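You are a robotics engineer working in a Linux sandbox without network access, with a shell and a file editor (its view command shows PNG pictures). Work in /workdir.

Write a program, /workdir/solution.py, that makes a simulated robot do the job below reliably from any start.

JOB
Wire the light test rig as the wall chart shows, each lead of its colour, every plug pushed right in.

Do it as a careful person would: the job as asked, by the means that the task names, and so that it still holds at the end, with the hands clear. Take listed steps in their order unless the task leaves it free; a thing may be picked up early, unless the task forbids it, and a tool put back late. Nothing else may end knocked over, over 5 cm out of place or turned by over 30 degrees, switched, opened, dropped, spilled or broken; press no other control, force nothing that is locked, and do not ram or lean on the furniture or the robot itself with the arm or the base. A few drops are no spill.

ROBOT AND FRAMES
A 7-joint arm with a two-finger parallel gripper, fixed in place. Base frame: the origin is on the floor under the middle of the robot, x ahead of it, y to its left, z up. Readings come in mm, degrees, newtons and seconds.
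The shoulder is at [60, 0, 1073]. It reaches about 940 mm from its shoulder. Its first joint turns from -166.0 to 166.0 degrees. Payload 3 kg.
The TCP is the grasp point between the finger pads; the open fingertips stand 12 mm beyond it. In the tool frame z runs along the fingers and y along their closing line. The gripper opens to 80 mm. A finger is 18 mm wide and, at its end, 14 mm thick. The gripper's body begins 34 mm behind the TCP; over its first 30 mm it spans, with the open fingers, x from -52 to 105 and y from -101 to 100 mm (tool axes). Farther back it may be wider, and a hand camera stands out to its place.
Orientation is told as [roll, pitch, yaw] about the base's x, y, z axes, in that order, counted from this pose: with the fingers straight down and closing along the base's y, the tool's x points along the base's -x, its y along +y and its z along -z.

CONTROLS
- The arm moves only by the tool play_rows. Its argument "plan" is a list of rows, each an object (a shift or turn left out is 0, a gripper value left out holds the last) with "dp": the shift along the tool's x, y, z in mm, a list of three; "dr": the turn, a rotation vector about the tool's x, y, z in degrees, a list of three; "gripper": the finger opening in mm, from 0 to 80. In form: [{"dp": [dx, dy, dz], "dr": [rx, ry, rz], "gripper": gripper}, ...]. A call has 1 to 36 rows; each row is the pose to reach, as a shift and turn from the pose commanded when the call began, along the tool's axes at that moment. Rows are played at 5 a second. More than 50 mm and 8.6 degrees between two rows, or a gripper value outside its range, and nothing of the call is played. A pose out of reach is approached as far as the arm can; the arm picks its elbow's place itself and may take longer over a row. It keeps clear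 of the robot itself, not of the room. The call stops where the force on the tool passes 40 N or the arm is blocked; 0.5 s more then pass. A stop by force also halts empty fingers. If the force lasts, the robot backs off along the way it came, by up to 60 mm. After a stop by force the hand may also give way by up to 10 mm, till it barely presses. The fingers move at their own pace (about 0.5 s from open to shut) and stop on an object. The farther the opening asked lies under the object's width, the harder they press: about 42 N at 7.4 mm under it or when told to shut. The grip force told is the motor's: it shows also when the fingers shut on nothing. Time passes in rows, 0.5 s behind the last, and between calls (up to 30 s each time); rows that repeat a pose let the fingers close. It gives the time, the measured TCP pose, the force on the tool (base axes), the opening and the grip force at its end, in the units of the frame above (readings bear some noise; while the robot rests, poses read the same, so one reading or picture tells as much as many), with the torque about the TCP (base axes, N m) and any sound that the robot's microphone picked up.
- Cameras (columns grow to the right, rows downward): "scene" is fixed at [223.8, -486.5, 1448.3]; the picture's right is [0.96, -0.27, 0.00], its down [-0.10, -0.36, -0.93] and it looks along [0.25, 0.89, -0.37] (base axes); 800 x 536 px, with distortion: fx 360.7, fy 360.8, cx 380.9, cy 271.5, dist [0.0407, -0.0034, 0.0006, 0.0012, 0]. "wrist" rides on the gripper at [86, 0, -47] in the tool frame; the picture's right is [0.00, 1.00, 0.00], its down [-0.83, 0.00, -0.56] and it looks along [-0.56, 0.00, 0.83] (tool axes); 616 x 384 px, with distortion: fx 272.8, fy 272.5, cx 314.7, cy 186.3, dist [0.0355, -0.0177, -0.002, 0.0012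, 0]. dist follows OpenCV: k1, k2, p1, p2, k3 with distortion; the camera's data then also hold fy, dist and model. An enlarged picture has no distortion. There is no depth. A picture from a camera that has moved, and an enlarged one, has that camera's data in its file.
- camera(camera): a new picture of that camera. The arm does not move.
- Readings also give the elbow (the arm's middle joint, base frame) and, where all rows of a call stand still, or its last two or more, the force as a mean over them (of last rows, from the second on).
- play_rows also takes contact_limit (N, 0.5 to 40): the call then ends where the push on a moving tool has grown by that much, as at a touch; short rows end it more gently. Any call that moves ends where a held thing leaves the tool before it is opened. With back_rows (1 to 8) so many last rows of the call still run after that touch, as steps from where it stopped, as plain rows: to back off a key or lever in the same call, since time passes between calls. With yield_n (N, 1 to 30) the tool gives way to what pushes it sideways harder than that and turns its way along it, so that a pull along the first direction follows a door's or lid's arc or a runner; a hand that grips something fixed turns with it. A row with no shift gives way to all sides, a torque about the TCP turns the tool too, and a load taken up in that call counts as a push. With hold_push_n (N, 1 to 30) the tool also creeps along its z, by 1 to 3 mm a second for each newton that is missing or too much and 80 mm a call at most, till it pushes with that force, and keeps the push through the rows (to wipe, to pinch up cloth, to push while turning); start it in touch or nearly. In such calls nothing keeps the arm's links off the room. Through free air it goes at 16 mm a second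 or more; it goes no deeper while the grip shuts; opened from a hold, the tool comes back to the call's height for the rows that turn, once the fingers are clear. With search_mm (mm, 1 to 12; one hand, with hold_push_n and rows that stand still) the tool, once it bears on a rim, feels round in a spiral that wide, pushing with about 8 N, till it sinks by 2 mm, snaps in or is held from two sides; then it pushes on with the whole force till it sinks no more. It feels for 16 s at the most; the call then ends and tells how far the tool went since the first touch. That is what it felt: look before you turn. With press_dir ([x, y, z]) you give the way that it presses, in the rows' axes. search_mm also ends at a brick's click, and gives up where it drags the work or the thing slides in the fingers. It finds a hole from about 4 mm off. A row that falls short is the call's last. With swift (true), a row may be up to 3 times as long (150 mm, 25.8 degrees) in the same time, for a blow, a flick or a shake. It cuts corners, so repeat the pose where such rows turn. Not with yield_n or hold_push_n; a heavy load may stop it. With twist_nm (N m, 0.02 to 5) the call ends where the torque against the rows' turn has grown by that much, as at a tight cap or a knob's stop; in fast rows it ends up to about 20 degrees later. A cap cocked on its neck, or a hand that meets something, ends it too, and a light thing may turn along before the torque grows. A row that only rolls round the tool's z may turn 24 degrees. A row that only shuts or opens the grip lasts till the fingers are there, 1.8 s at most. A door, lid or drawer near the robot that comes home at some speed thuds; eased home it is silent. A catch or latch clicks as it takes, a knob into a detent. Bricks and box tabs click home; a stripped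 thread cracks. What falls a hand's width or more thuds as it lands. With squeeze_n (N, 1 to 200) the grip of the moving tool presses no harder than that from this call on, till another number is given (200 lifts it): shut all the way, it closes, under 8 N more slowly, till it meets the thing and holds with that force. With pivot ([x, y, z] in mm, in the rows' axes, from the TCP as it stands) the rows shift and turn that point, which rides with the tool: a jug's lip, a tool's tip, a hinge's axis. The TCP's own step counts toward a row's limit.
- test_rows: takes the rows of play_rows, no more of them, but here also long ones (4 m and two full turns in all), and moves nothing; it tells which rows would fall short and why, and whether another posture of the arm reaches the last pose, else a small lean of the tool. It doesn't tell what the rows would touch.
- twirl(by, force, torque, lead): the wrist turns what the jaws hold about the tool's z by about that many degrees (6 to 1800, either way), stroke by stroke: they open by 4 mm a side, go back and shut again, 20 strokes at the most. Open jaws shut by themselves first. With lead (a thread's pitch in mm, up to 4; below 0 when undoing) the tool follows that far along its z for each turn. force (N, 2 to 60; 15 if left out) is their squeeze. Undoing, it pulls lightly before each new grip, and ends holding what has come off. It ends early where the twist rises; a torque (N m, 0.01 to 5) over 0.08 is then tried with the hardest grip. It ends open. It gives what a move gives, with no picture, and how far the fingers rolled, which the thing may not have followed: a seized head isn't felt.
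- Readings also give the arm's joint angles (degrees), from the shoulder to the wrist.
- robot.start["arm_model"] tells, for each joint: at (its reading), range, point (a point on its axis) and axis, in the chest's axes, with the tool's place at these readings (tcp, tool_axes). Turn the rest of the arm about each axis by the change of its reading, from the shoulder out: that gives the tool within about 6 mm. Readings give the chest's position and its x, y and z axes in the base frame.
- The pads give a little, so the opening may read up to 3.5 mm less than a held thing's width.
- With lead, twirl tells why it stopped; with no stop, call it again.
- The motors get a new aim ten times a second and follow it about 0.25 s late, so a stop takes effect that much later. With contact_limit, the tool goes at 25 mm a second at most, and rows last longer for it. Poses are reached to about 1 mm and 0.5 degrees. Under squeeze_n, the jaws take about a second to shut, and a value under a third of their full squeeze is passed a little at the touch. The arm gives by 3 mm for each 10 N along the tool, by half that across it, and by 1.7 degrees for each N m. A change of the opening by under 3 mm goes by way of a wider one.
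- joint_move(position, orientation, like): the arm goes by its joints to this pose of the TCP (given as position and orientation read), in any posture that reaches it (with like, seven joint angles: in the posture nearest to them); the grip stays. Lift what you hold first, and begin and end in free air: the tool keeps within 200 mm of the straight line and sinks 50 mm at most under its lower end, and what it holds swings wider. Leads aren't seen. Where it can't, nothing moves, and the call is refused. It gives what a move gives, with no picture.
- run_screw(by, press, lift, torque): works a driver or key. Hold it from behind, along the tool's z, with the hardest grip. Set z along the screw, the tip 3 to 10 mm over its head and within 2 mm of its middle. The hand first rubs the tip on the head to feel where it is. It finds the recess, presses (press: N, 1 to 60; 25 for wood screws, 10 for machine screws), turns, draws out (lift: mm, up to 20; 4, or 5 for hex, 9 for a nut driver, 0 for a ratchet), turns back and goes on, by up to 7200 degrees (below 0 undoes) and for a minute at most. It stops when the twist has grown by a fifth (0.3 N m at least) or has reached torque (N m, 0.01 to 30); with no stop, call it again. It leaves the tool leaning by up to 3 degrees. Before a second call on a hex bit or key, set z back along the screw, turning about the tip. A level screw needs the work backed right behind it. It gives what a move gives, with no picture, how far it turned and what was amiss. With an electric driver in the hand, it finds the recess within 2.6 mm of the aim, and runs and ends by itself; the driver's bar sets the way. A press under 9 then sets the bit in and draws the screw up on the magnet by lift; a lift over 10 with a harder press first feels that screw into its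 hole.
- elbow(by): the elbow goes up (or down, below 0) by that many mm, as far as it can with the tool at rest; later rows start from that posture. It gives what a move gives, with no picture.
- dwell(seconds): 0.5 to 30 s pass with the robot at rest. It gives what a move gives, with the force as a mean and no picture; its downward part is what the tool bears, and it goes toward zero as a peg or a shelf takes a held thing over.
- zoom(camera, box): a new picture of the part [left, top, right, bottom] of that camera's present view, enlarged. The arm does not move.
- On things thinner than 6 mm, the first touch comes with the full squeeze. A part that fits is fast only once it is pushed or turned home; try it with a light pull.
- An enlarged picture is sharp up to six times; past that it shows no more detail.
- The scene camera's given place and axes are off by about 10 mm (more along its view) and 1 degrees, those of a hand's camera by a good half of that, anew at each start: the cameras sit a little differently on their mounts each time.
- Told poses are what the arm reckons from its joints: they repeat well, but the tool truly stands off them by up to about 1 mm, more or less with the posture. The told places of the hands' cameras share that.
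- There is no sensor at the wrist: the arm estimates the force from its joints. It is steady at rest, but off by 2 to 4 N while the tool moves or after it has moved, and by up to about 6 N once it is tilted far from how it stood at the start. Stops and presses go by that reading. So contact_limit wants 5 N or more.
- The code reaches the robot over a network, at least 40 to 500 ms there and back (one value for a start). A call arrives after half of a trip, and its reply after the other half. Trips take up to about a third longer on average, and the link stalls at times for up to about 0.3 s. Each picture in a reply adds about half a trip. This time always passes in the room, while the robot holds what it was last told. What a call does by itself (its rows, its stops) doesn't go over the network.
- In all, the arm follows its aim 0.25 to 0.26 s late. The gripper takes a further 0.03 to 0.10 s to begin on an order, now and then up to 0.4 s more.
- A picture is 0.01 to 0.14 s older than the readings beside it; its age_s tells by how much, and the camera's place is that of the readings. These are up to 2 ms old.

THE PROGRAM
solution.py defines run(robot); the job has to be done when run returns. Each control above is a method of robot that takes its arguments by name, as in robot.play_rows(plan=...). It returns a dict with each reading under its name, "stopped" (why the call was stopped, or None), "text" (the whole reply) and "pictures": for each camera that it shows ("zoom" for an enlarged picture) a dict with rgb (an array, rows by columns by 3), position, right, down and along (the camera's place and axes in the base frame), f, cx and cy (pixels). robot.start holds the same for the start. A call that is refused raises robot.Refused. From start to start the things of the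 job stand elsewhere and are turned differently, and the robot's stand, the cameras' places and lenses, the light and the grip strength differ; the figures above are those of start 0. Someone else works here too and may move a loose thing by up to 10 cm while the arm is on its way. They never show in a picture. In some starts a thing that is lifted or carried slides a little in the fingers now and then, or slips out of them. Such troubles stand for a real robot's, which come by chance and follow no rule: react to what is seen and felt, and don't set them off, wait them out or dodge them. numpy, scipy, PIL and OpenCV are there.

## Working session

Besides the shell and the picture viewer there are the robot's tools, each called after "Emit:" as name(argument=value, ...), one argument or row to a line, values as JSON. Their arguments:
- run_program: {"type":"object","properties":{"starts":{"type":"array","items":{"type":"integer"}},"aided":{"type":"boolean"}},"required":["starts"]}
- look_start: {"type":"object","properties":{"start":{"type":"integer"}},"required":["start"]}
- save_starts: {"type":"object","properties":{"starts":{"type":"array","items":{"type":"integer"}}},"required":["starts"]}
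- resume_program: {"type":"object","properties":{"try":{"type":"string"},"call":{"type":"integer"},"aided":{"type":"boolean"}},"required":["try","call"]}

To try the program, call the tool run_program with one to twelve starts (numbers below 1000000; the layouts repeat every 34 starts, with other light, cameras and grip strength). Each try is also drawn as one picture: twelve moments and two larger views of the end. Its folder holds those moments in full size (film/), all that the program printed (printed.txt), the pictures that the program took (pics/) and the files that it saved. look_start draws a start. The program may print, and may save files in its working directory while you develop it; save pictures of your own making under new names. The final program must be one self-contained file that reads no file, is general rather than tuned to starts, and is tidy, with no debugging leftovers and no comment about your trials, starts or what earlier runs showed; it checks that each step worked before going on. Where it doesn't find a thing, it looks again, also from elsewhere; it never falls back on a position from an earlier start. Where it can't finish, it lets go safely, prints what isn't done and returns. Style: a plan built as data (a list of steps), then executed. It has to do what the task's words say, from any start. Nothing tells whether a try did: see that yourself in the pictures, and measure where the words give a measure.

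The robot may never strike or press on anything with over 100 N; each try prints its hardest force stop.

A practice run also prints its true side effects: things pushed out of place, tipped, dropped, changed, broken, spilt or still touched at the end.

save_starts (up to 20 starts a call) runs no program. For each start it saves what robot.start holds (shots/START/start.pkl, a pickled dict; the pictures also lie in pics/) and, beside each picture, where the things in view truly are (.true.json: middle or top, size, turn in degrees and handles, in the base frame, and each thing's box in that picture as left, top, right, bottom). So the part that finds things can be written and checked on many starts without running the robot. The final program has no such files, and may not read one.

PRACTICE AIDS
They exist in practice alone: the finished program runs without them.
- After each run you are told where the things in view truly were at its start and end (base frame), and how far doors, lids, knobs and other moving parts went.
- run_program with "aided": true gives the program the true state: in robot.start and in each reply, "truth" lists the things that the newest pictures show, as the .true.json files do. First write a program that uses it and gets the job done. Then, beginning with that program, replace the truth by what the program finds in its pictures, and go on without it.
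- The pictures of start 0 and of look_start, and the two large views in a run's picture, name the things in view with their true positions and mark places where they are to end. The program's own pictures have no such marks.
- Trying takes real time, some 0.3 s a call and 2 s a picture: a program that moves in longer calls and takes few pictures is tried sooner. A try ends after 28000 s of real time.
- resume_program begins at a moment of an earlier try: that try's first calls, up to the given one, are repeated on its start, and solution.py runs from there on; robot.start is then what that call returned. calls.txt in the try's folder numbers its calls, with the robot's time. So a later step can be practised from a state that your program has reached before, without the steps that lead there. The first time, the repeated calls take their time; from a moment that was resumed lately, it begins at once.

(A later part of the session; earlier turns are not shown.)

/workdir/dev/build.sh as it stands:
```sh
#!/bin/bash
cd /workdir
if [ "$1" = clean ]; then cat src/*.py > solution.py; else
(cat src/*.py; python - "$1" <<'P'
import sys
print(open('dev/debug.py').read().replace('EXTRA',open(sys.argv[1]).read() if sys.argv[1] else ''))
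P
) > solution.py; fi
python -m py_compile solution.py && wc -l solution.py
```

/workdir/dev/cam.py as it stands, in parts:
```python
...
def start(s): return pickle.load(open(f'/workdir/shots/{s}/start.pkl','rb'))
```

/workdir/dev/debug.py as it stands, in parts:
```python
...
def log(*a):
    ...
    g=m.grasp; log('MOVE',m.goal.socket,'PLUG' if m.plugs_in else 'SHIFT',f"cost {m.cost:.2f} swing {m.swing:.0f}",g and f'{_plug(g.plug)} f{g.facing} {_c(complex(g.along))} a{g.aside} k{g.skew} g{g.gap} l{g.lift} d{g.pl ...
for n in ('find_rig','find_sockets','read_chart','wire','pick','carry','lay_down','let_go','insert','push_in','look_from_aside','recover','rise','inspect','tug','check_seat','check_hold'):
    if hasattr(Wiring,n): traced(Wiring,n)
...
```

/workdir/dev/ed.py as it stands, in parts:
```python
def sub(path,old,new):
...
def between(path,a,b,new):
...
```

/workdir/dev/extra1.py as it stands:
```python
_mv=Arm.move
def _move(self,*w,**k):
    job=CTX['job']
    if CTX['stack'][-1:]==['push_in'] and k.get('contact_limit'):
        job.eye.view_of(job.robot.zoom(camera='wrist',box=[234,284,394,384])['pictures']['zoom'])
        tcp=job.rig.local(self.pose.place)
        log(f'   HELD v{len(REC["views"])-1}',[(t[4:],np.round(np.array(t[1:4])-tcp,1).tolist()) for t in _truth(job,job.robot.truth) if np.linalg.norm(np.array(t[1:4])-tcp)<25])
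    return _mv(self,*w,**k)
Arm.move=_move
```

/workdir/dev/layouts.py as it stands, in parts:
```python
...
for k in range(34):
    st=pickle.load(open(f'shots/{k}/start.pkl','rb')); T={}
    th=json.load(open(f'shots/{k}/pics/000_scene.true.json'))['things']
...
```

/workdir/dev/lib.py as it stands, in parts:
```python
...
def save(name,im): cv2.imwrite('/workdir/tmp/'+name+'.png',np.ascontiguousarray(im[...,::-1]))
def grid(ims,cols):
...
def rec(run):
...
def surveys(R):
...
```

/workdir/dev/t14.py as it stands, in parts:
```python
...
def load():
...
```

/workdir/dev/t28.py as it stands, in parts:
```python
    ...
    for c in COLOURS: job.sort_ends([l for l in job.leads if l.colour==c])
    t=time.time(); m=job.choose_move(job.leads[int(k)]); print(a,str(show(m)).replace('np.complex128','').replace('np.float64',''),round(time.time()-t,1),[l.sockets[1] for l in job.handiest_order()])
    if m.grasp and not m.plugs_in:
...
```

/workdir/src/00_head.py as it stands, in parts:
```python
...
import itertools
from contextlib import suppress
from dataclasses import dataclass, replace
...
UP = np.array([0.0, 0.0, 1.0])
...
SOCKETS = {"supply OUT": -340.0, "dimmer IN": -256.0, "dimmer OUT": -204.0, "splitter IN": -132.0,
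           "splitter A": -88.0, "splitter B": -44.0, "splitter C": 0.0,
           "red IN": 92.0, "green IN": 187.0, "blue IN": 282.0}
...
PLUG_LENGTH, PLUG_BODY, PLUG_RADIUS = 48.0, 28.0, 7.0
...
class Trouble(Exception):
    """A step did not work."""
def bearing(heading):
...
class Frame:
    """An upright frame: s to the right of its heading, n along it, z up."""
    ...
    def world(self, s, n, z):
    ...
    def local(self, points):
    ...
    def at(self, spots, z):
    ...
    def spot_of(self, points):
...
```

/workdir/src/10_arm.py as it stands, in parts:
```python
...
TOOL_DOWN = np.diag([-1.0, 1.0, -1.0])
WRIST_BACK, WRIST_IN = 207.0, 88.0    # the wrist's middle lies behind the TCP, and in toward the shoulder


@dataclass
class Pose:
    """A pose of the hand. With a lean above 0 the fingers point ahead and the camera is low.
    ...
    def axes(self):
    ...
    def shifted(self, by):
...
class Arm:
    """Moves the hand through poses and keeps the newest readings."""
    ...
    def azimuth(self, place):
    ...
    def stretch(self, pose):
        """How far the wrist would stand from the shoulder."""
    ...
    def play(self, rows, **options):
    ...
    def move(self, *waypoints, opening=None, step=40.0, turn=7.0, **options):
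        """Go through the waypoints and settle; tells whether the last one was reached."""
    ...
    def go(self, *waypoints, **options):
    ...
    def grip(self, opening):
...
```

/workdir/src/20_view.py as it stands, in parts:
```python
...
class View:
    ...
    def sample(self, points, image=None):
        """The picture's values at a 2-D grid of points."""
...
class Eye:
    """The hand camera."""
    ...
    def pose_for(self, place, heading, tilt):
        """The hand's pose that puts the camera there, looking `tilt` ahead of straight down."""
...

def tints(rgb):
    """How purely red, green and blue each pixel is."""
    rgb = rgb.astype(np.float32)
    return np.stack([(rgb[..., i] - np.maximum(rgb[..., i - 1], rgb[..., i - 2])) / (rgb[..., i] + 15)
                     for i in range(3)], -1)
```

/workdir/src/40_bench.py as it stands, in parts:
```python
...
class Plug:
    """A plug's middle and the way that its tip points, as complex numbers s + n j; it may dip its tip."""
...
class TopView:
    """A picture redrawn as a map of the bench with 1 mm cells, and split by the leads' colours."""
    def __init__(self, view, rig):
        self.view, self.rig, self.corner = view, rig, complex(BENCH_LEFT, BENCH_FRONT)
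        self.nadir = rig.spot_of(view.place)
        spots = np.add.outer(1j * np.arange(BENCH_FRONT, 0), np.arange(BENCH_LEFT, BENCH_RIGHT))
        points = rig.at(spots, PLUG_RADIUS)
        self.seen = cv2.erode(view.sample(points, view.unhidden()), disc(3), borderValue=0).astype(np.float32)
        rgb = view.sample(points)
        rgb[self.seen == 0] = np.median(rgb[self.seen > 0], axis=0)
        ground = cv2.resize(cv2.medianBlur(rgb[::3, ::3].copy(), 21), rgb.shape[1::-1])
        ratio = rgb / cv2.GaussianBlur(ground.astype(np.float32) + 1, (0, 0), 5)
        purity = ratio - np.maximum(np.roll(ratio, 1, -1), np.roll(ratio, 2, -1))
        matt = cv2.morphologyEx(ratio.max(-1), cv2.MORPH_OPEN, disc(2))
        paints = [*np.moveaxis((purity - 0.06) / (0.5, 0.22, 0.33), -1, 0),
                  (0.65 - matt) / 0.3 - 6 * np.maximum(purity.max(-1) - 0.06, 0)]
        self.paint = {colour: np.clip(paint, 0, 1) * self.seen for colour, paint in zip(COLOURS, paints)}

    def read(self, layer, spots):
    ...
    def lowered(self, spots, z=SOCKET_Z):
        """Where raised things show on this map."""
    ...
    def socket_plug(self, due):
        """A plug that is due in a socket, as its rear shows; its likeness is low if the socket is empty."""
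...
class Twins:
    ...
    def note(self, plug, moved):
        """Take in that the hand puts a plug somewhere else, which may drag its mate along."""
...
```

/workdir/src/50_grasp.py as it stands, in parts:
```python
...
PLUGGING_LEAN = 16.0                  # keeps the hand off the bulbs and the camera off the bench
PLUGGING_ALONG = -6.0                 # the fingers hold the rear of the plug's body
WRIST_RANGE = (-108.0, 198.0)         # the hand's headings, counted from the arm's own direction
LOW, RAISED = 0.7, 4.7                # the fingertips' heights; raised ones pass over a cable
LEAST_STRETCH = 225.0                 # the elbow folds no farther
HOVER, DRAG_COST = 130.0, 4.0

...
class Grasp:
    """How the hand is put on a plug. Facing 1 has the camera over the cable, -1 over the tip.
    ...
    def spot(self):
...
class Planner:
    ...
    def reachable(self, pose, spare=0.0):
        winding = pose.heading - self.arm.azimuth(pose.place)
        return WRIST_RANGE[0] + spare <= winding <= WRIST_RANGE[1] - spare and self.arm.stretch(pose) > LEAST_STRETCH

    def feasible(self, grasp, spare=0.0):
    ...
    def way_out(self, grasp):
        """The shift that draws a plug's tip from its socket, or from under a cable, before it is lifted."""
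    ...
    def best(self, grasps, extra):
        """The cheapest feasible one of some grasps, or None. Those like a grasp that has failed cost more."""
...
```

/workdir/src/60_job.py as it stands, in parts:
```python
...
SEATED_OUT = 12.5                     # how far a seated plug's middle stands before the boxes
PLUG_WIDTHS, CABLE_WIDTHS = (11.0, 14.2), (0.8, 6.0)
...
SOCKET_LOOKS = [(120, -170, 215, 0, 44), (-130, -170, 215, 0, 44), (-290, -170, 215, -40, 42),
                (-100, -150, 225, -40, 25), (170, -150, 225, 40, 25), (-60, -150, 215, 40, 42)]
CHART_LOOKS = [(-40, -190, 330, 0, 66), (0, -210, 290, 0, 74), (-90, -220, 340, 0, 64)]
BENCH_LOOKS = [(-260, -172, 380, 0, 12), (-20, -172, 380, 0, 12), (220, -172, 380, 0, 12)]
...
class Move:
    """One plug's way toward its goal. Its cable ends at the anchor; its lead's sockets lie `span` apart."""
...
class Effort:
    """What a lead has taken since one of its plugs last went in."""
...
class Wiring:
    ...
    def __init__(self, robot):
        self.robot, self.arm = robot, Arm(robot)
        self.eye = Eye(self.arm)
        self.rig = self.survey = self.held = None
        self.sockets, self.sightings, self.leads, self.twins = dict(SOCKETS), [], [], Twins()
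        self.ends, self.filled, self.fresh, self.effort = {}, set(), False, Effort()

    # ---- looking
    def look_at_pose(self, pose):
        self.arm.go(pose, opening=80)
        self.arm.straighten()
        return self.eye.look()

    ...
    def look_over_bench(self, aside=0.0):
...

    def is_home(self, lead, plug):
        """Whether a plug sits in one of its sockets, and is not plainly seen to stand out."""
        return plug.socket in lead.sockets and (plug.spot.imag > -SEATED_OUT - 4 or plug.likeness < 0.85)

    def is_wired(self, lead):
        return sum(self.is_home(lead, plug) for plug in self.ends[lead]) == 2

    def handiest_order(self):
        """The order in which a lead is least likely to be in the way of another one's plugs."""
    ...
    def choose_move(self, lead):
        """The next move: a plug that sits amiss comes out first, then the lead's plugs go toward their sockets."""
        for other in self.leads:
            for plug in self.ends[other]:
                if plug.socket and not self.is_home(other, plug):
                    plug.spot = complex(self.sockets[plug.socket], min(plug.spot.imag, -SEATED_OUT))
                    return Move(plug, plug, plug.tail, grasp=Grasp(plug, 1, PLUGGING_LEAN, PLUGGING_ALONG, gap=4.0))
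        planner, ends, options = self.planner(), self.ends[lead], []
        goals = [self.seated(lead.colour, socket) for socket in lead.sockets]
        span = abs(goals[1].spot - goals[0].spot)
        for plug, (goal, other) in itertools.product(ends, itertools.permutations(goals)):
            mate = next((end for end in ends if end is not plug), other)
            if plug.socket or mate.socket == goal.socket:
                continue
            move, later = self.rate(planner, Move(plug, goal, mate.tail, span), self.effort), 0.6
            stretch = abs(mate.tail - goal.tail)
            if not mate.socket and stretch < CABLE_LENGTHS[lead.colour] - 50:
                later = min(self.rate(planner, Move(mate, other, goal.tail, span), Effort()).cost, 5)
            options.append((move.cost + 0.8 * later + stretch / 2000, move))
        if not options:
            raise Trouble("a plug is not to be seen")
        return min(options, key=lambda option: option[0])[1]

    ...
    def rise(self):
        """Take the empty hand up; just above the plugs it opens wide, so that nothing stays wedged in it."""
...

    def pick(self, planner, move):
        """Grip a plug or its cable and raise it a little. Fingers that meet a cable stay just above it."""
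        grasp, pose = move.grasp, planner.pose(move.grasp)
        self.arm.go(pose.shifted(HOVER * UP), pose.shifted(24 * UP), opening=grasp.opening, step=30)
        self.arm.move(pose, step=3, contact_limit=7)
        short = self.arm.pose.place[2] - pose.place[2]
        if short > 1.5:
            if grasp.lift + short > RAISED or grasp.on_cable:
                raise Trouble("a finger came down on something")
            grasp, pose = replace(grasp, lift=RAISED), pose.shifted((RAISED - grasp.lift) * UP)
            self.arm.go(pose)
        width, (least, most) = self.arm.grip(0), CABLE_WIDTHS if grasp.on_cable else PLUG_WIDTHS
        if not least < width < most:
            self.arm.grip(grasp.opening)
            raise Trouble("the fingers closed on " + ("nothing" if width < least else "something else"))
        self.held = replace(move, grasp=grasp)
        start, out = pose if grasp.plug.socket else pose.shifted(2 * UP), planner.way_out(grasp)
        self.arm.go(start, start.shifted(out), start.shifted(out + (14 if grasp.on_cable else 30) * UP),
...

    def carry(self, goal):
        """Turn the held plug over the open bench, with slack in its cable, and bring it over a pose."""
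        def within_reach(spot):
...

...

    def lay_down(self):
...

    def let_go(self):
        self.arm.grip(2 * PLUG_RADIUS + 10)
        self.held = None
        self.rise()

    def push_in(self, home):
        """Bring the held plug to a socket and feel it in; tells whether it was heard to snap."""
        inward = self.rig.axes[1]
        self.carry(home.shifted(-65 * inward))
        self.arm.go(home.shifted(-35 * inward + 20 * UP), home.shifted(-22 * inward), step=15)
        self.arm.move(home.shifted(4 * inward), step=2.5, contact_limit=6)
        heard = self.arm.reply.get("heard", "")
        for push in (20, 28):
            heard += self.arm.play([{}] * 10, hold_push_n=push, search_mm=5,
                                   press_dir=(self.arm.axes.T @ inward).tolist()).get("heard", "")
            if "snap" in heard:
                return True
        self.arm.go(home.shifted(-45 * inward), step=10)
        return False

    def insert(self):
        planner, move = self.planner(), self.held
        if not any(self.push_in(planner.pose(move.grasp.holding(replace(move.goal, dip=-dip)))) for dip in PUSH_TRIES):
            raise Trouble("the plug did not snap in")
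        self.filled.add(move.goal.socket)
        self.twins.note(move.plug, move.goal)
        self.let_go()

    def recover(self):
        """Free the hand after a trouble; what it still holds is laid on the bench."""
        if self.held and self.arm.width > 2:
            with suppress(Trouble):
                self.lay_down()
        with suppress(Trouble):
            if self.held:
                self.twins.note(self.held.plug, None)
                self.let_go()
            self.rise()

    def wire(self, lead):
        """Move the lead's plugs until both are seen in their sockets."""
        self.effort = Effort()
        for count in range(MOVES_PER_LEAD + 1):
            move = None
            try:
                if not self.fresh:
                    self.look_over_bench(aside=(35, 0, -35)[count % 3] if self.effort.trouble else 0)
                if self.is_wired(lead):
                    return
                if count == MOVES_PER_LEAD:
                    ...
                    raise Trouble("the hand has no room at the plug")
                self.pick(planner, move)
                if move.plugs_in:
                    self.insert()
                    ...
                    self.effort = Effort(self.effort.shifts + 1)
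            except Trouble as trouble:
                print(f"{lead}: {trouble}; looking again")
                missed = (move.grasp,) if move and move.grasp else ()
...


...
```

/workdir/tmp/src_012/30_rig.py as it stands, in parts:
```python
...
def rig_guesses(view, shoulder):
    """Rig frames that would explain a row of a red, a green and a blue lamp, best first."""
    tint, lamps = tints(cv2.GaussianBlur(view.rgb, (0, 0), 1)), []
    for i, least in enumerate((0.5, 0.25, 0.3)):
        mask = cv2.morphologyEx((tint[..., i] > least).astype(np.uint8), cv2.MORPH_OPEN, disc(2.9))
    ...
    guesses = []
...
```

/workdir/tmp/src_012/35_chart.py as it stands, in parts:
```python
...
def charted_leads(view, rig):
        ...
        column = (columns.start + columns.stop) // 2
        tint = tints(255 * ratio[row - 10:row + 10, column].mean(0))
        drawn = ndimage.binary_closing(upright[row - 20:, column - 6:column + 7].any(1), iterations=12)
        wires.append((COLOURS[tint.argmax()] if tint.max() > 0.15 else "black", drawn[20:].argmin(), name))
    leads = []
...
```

View /workdir/tmp/a.png

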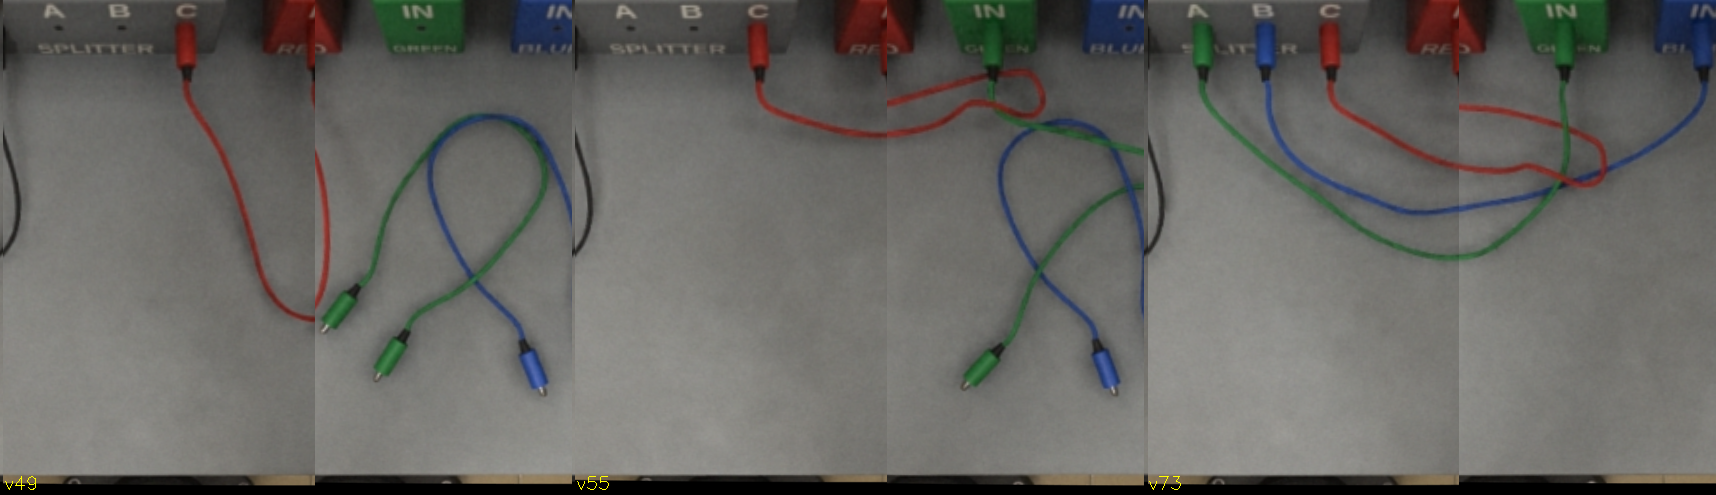

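```bash
cd /workdir && cat > dev/t31.py <<'P'
exec(open('/workdir/dev/lib.py').read())
col={'supply OUT':'black','dimmer IN':'black','dimmer OUT':'black','splitter IN':'black','splitter A':'green','splitter B':'blue','splitter C':'red','red IN':'red','green IN':'green','blue IN':'blue'}
# cache crops of paint round the seated plugs
out=[]
for run in sys.argv[1:]:
    R=rec(run); S=surveys(R)
    for i in S[2:16]:
        xs=R['views'][i-2:i+1]; rig=xs[-1]['frame']; T=[(t['name'].split()[0],rig.local(t['centre'])) for x in xs for t in x['truth'] if 'plug' in t['name']]
        for x in xs:
            top=None
            for k in xs[-1]['seated']:
                s=xs[-1]['sockets'][k]; tr=[p for c,p in T if abs(p[0]-s)<5 and p[1]>-30 and 36<p[2]<48]
                if tr and abs(rig.spot_of(x['v'].place).real-s)<175:
                    top=top or TopView(x['v'],rig)
                    g=s+np.add.outer(1j*np.arange(-65,-10,.5),np.arange(-15,15.1,.5))
                    out.append(dict(run=run,i=i,k=k,true=tr[0][1],off=s-top.nadir.real,own=top.read(top.paint[col[k]],top.lowered(g)).astype(np.float16),black=top.read(top.paint['black'],top.lowered(g)).astype(np.float16),rgb=x['v'].sample(rig.at(g,42)),old=top.socket_plug(Plug(col[k],complex(s,-12.5),1j,socket=k)).__dict__))
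pickle.dump(out,open('tmp/seat.pkl','wb')); print(len(out))
P
time python dev/t31.py 014_start30 014_start11 014_start22 014_start24 014_start25 014_start27 014_start29 014_start31 014_start2 014_start20 014_start21 013_start19 013_start13
python - <<'P'
exec(open('/workdir/dev/lib.py').read())
D=pickle.load(open('tmp/seat.pkl','rb'))
for k in SOCKETS:
    for sg in (-1,1):
        d=[r for r in D if r['k']==k and np.sign(r['off'])==sg and r['old']['likeness']>.85]
        if len(d)<12: continue
        e=np.array([r['old']['spot'].imag-r['true'] for r in d]); runs=np.array([r['run'] for r in d]); w=np.concatenate([e[runs==q]-np.median(e[runs==q]) for q in set(runs)])
        print(k,round(np.mean([r['off'] for r in d])),len(d),'bias %.1f sd %.2f range %.1f %.1f | within run sd %.2f range %.1f %.1f'%(e.mean(),e.std(),e.min(),e.max(),w.std(),w.min(),w.max()))
ims=[]
for run,i in (('014_start30',73),('013_start13',70),('014_start22',None)):
    d=[r for r in D if r['run']==run]; i=i or max(r['i'] for r in d); d=[r for r in d if r['i']==i]; d.sort(key=lambda r:SOCKETS[r['k']])
    ims+= ([cv2.resize(r['rgb'][::-1],None,fx=2,fy=2) for r in d]+[np.zeros((220,122,3),np.uint8)]*13)[:13]
save('a',grid(ims,13))
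P
```

```text
1138
supply OUT -80 140 bias 3.0 sd 0.68 range 1.6 4.6 | within run sd 0.37 range -2.0 1.2
dimmer IN -3 33 bias 3.5 sd 0.41 range 3.0 4.5 | within run sd 0.36 range -0.5 1.0
dimmer IN 6 113 bias 3.3 sd 0.74 range 1.9 4.9 | within run sd 0.24 range -0.5 0.8
dimmer OUT 56 112 bias 3.3 sd 0.90 range 1.8 5.0 | within run sd 0.31 range -1.0 1.0
splitter IN -112 129 bias 3.1 sd 0.77 range 1.0 4.6 | within run sd 0.43 range -2.5 0.5
splitter IN 128 129 bias 3.0 sd 0.92 range 0.1 4.6 | within run sd 0.46 range -1.5 2.0
splitter A -68 48 bias 3.3 sd 0.78 range 1.8 5.1 | within run sd 0.24 range -0.5 0.5
splitter A 170 40 bias 3.4 sd 0.81 range 1.6 5.1 | within run sd 0.31 range -1.5 0.5
splitter B -24 24 bias 3.5 sd 0.87 range 1.9 5.2 | within run sd 0.21 range -0.2 0.8
splitter C 20 86 bias 3.4 sd 0.91 range 1.9 5.7 | within run sd 0.28 range -1.0 0.7
red IN -129 90 bias 3.0 sd 0.84 range 0.9 4.2 | within run sd 0.31 range -1.5 0.5
red IN 111 91 bias 3.1 sd 0.73 range 1.4 4.6 | within run sd 0.22 range -0.7 0.5
green IN -33 61 bias 3.8 sd 0.74 range 2.2 5.5 | within run sd 0.36 range -0.7 1.0
blue IN 63 25 bias 3.6 sd 0.81 range 2.4 5.6 | within run sd 0.14 range -0.5 0.2
real	0m35.163s
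user	0m31.749s
sys	0m2.162s
```

View /workdir/tmp/a.png

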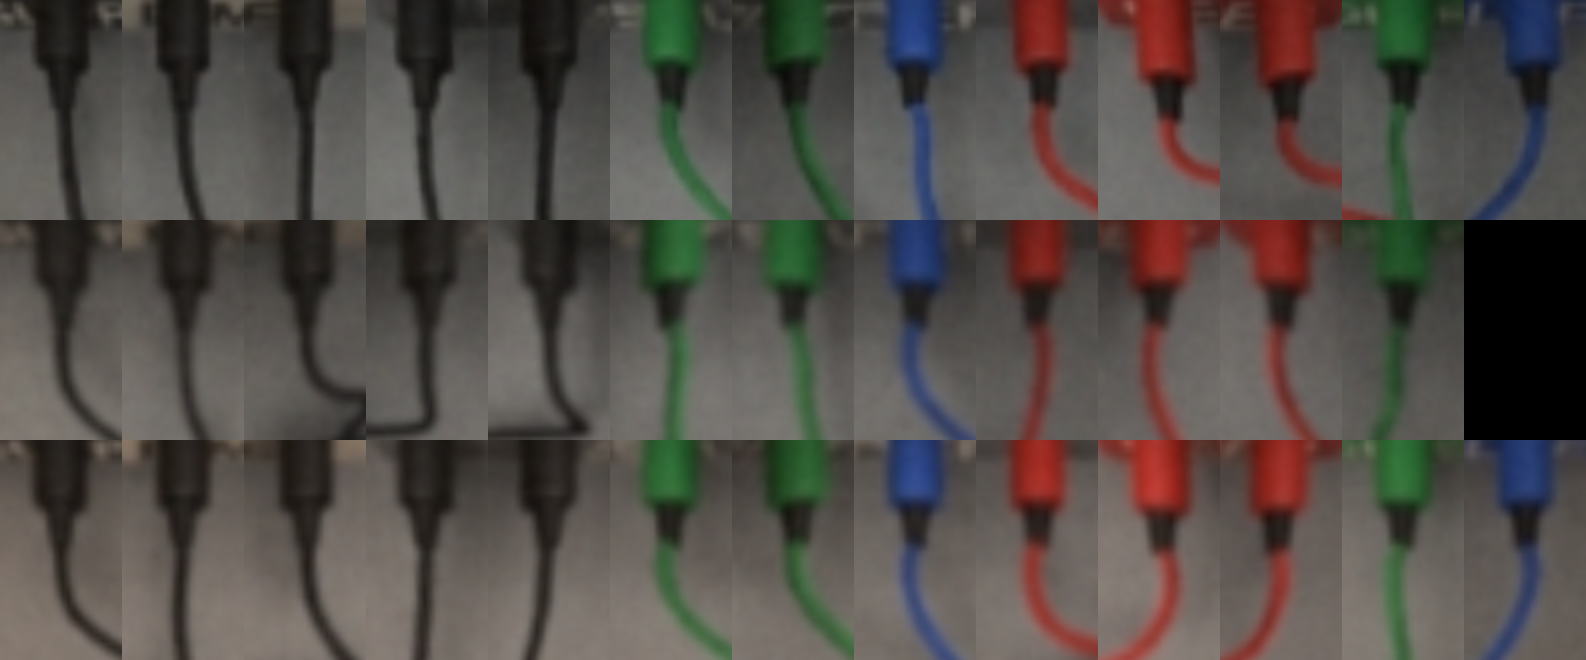

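```bash
cd /workdir && python - <<'P'
exec(open('/workdir/dev/lib.py').read())
D=pickle.load(open('tmp/seat.pkl','rb')); E=[]
for key in {(r['run'],r['i']) for r in D}:
    d=[r for r in D if (r['run'],r['i'])==key]; best={k:max((r for r in d if r['k']==k),key=lambda r:r['old']['likeness']) for k in {r['k'] for r in d}}
    med=np.median([r['old']['spot'].imag for r in best.values()])
    E+=[(round(r['old']['spot'].imag-med,1),round(float(r['old']['likeness']),2),key,r['k']) for r in best.values()]
E.sort(); print(len(E)); print(str(E[:14]).replace('np.float64',''))
st=pickle.load(open('shots/22/start.pkl','rb'))
class Rb: start=st
arm=Arm(Rb); R=rec('014_start22'); rig=Frame(*R['rig'])
print(arm.stretch(Pose(rig.world(-381.1,-97.7,176),rig.heading+65,-8)))
eye=Eye(arm)
for k in range(34):
    R=glob.glob(f'runs/01[0234]_start{k}/rec.pkl')
    if not R: continue
    Rb.start=pickle.load(open(f'shots/{k}/start.pkl','rb')); arm=Arm(Rb); eye=Eye(arm); rig=Frame(*pickle.load(open(R[0],'rb'))['rig'])
    f=lambda s,n,z,turn,tilt: round(arm.stretch(eye.pose_for(rig.world(s,n,z),rig.heading+turn,tilt)))
    print(k,np.round(rig.local(arm.shoulder)[:2]).astype(int),max(f(*l) for l in SOCKET_LOOKS),f(-295,-172,380,0,12),f(255,-172,380,0,12),round(arm.stretch(Pose(rig.world(-340,-18,50),rig.heading,16))),round(arm.stretch(Pose(rig.world(-340,-48,165),rig.heading,16))),end=' | ')
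P
```

```text
871
[((-3.0), 1.09, ('014_start30', 61), 'red IN'), ((-3.0), 1.11, ('014_start30', 67), 'red IN'), ((-3.0), 1.11, ('014_start30', 73), 'red IN'), ((-2.5), 1.09, ('014_start30', 55), 'red IN'), ((-2.2), 1.05, ('013_start19', 64), 'supply OUT'), ((-2.0), 0.99, ('014_start22', 51), 'red IN'), ((-2.0), 1.0, ('014_start22', 35), 'red IN'), ((-2.0), 1.0, ('014_start22', 57), 'red IN'), ((-2.0), 1.0, ('014_start22', 69), 'red IN'), ((-2.0), 1.0, ('014_start22', 75), 'red IN'), ((-2.0), 1.01, ('014_start22', 63), 'red IN'), ((-2.0), 1.01, ('014_start22', 81), 'red IN'), ((-2.0), 1.02, ('014_start22', 87), 'red IN'), ((-2.0), 1.09, ('014_start20', 55), 'green IN')]
715.3282986406779
0 [  72 -636] 522 640 568 614 585 | 1 [  78 -719] 596 713 643 685 656 | 2 [  71 -637] 522 641 568 614 585 | 3 [ -29 -638] 500 596 603 561 530 | 5 [  23 -688] 542 661 629 630 599 | 6 [  79 -719] 596 714 643 686 656 | 7 [  72 -738] 610 727 662 697 668 | 8 [  71 -687] 564 681 614 654 625 | 9 [  72 -637] 522 641 569 615 586 | 10 [  73 -687] 566 684 615 656 627 | 11 [  72 -687] 565 683 614 655 626 | 12 [  72 -638] 522 641 569 615 586 | 13 [  21 -737] 589 704 675 671 640 | 14 [  22 -688] 542 661 630 629 599 | 15 [ 172 -638] 580 696 548 678 651 | 16 [  21 -587] 454 575 539 545 515 | 17 [ 121 -687] 591 707 602 683 655 | 18 [ -27 -637] 499 597 602 562 530 | 19 [ -29 -637] 499 596 603 561 530 | 20 [  72 -589] 482 601 524 577 548 | 21 [  21 -738] 590 704 675 672 641 | 22 [ 122 -688] 591 708 604 684 656 | 24 [ -28 -737] 596 686 691 649 617 | 25 [ 121 -687] 591 708 604 683 655 | 26 [  22 -738] 590 704 675 672 642 | 27 [  72 -686] 565 683 614 655 625 | 28 [  21 -637] 497 617 584 586 556 | 29 [ 122 -687] 591 708 604 684 656 | 30 [  22 -688] 542 661 630 629 599 | 31 [  21 -687] 542 660 629 628 598 | 33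 [  80 -720] 598 715 644 687 657 | 
```

```bash
cd /workdir && python - <<'P'
exec(open('dev/ed.py').read())
sub('35_chart.py','''        tint = tints(255 * ratio[row - 10:row + 10, column].mean(0))
''','''        tint = purity(ratio[row - 10:row + 10, column].mean(0))
''')
sub('35_chart.py','tint.max() > 0.15','tint.max() > 0.12')
between('20_view.py','def tints(',None,'''def purity(rgb):
    """By how much red, green and blue each exceed the other two."""
    return rgb - np.maximum(np.roll(rgb, 1, -1), np.roll(rgb, 2, -1))

''')
sub('30_rig.py','''    tint, lamps = tints(cv2.GaussianBlur(view.rgb, (0, 0), 1)), []
''','''    rgb = cv2.GaussianBlur(view.rgb, (0, 0), 1).astype(np.float32)
    tint, lamps = purity(rgb) / (rgb + 15), []
''')
sub('40_bench.py','''        purity = ratio - np.maximum(np.roll(ratio, 1, -1), np.roll(ratio, 2, -1))
''','''        tint = purity(ratio)
''')
sub('40_bench.py','np.moveaxis((purity - 0.06)','np.moveaxis((tint - 0.06)')
sub('40_bench.py','np.maximum(purity.max(-1) - 0.06, 0)','np.maximum(tint.max(-1) - 0.06, 0)')
# reach
sub('10_arm.py','''and in toward the shoulder
''','''and in toward the shoulder
STRETCH_RANGE = (225.0, 705.0)        # from the shoulder to the wrist, with the elbow folded and straight
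''')
sub('50_grasp.py','LEAST_STRETCH = 225.0                 # the elbow folds no farther\n','')
sub('50_grasp.py','''        return WRIST_RANGE[0] + spare <= winding <= WRIST_RANGE[1] - spare and self.arm.stretch(pose) > LEAST_STRETCH
''','''        return WRIST_RANGE[0] + spare <= winding <= WRIST_RANGE[1] - spare \\
            and STRETCH_RANGE[0] < self.arm.stretch(pose) < STRETCH_RANGE[1]
''')
sub('60_job.py','''        self.arm.go(pose, opening=80)
''','''        too_far = max(self.arm.stretch(pose) + 15 - STRETCH_RANGE[1], 0)
        self.arm.go(pose.shifted(-too_far * bearing(self.arm.azimuth(pose.place))), opening=80)
''')
sub('60_job.py','CHART_LOOKS = [(-40, -190, 330, 0, 66), (0, -210, 290, 0, 74), (-90, -220, 340, 0, 64)]','CHART_LOOKS = [(-40, -190, 330, 0, 70), (0, -210, 290, 0, 76), (-90, -220, 340, 0, 66)]')
# seating
between('60_job.py','    def is_home(','    def is_wired','''    def is_home(self, lead, plug):
        """Whether a plug sits in one of its sockets as deep as the others; each press lessens the doubt."""
        if plug.socket not in lead.sockets:
            return False
        out = np.median([other.spot.imag for other in self.survey.inserted]) - plug.spot.imag
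        return out < 1.75 + 0.7 * self.presses[plug.socket]

''')
sub('60_job.py','''        self.ends, self.filled, self.fresh, self.effort = {}, set(), False, Effort()
''','''        self.ends, self.filled, self.presses, self.fresh, self.effort = {}, set(), Counter(), False, Effort()
''')
sub('00_head.py','from contextlib import','from collections import Counter\nfrom contextlib import')
sub('60_job.py','''        """The next move: a plug that sits amiss comes out first, then the lead's plugs go toward their sockets."""
        for other in self.leads:
            for plug in self.ends[other]:
                if plug.socket and not self.is_home(other, plug):
                    plug.spot = complex(self.sockets[plug.socket], min(plug.spot.imag, -SEATED_OUT))
                    return Move(plug, plug, plug.tail, grasp=Grasp(plug, 1, PLUGGING_LEAN, PLUGGING_ALONG, gap=4.0))
''','''        """The next move: plugs that sit amiss are seen to first, then the lead's plugs go toward their sockets."""
        for other in self.leads:
            for plug in self.ends[other]:
                stray = plug.socket not in (None, *other.sockets)
                if stray or other is lead and plug.socket and not self.is_home(lead, plug):
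                    plug.spot = complex(self.sockets[plug.socket], min(plug.spot.imag - 2, -SEATED_OUT))
                    grasp = Grasp(plug, 1, PLUGGING_LEAN, PLUGGING_ALONG, gap=4.0)
                    return Move(plug, plug, plug.tail, grasp=grasp, plugs_in=not stray)
''')
between('60_job.py','    def pick(','    def carry','''    def take_hold(self, planner, grasp):
        """Grip a plug or its cable, and tell the grasp that came of it. Fingers that meet a cable stay above it."""
        pose = planner.pose(grasp)
        self.arm.go(pose.shifted(HOVER * UP), pose.shifted(24 * UP), opening=grasp.opening, step=30)
        self.arm.move(pose, step=3, contact_limit=7)
        short = self.arm.pose.place[2] - pose.place[2]
        if short > 1.5:
            if grasp.lift + short > RAISED or grasp.on_cable:
                raise Trouble("a finger came down on something")
            grasp = replace(grasp, lift=RAISED)
            self.arm.go(planner.pose(grasp))
        width, (least, most) = self.arm.grip(0), CABLE_WIDTHS if grasp.on_cable else PLUG_WIDTHS
        if not least < width < most:
            raise Trouble("the fingers closed on " + ("nothing" if width < least else "something else"))
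        return grasp

    def pick(self, planner, move):
        grasp = self.take_hold(planner, move.grasp)
        self.held, out = replace(move, grasp=grasp), planner.way_out(grasp)
        start = planner.pose(grasp).shifted(0 if grasp.plug.socket else 2 * UP)
        self.arm.go(start, start.shifted(out), start.shifted(out + (14 if grasp.on_cable else 30) * UP),
                    step=5 if grasp.plug.socket else 12)

''')
between('60_job.py','    def let_go','    def insert','''    def let_go(self):
        self.arm.grip(np.clip(self.arm.width + 10, 2 * PLUG_RADIUS + 10, 80))
        self.held = None
        self.rise()

    def push(self, force, **options):
        """Push toward the boxes; tells whether a plug was heard to snap in."""
        inward = self.arm.axes.T @ self.rig.axes[1]
        return "snap" in self.arm.play([{}] * 10, hold_push_n=force, press_dir=inward.tolist(), **options).get("heard", "")

    def push_in(self, home):
        """Bring the held plug to a socket and feel it in; tells whether it snapped in."""
        inward = self.rig.axes[1]
        self.carry(home.shifted(-65 * inward))
        self.arm.go(home.shifted(-35 * inward + 20 * UP), home.shifted(-22 * inward), step=15)
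        self.arm.move(home.shifted(4 * inward), step=2.5, contact_limit=6)
        early = "snap" in self.arm.reply.get("heard", "")
        if self.push(20, search_mm=5) or early or self.push(26, search_mm=5):
            return True
        self.arm.go(home.shifted(-45 * inward), step=10)
        return False

    def press_home(self, planner, move):
        self.presses[move.plug.socket] += 1
        self.take_hold(planner, move.grasp)
        self.push(20)
        self.let_go()

''')
sub('60_job.py','''        return "snap" in self.arm.play([{}] * 10, hold_push_n=force, press_dir=inward.tolist(), **options).get("heard", "")
''','''        reply = self.arm.play([{}] * 10, hold_push_n=force, press_dir=inward.tolist(), **options)
        return "snap" in reply.get("heard", "")
''')
between('60_job.py','''        with suppress(Trouble):
            if self.held:''','    def wire(','''        if self.held:
            self.twins.note(self.held.plug, None)
        with suppress(Trouble):
            self.let_go()

    def make(self, move):
        """Carry a move out; tells whether it put a plug home."""
        planner = self.planner()
        if move.plug.socket and move.plugs_in:
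            self.press_home(planner, move)
            return True
        self.pick(planner, move)
        return move.plugs_in

''')
between('60_job.py','    def make(','    def wire(','')
between('60_job.py','''                self.pick(planner, move)
                if move.plugs_in:''','            except Trouble as trouble:\n                print(f"{lead}','''                if move.plugs_in and move.plug.socket:
                    self.press_home(planner, move)
                elif move.plugs_in:
                    self.pick(planner, move)
                    self.insert()
                else:
                    self.pick(planner, move)
                    self.lay_down()
                self.effort = Effort(0 if move.plugs_in else self.effort.shifts + 1)
''')
s=open('dev/debug.py').read().replace("'insert','push_in',","'insert','push_in','press_home',"); open('dev/debug.py','w').write(s)
P
dev/build.sh dev/extra1.py; sed -n '/def recover/,/^# -----/p' src/60_job.py; grep -n "look_over_bench play" runs/014_start30/log.txt | tail -3 | cut -c1-80; tail -5 runs/014_start30/calls.txt | cut -c1-120
```

```text
1410 solution.py
    def recover(self):
        """Free the hand after a trouble; what it still holds is laid on the bench."""
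        if self.held and self.arm.width > 2:
            with suppress(Trouble):
                self.lay_down()
        if self.held:
            self.twins.note(self.held.plug, None)
        with suppress(Trouble):
            self.let_go()

    def wire(self, lead):
        """Move the lead's plugs until both are seen in their sockets."""
        self.effort = Effort()
        for count in range(MOVES_PER_LEAD + 1):
            move = None
            try:
                if not self.fresh:
                    self.look_over_bench(aside=(35, 0, -35)[count % 3] if self.effort.trouble else 0)
                if self.is_wired(lead):
                    return
                if count == MOVES_PER_LEAD:
                    break
                self.fresh = False
                planner, move = self.planner(), self.choose_move(lead)
                if move.grasp and not move.plug.socket:
                    planner, move = self.look_closer(move)
                if not move.grasp:
                    raise Trouble("the hand has no room at the plug")
                if move.plugs_in and move.plug.socket:
                    self.press_home(planner, move)
                elif move.plugs_in:
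                    self.pick(planner, move)
                    self.insert()
                else:
                    self.pick(planner, move)
                    self.lay_down()
                self.effort = Effort(0 if move.plugs_in else self.effort.shifts + 1)
            except Trouble as trouble:
                print(f"{lead}: {trouble}; looking again")
                missed = (move.grasp,) if move and move.grasp else ()
                self.effort = Effort(self.effort.shifts, self.effort.misses + missed, trouble)
                self.recover()
        raise Trouble("its plugs are not both in their sockets")


# ---------------------------------------------------------------- the plan
259:   #267 t555 look_over_bench play8  at 220.6,-109.9,304.8 w79.9 f[-0. -3. -0
260:   #269 t558 look_over_bench play9  at -19.9,-111.5,304.3 w79.9 f[-2. -2. -0
261:   #271 t561 look_over_bench play8  at -258.6,-110.2,304.1 w79.9 f[-1. -3. -
269 557.8 s play_rows
270 558.0 s camera
271 561.1 s play_rows
272 562.9 s joint_move
273 563.0 s camera
```

```bash
cd /workdir && cp dev/extra1.py dev/extra3.py && cat >> dev/extra3.py <<'P'
_run0=_run
def _run(robot):
    _run0(robot); job=CTX['job']; log('NOTE forced presses')
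    if len(job.survey.inserted)<10: return
    for plug in list(job.survey.inserted)[::-1][:7]:
        plug=replace(plug,spot=complex(job.sockets[plug.socket], min(plug.spot.imag - 2, -SEATED_OUT)))
        try: job.press_home(job.planner(),Move(plug,plug,plug.tail,grasp=Grasp(plug, 1, PLUGGING_LEAN, PLUGGING_ALONG, gap=4.0),plugs_in=True))
        except Trouble as e: print('forced press',plug.socket,e); job.recover()
    job.look_over_bench(); print('after forced presses',sum(job.is_wired(l) for l in job.leads))
P
dev/build.sh dev/extra3.py
```

```text
1419 solution.py
```

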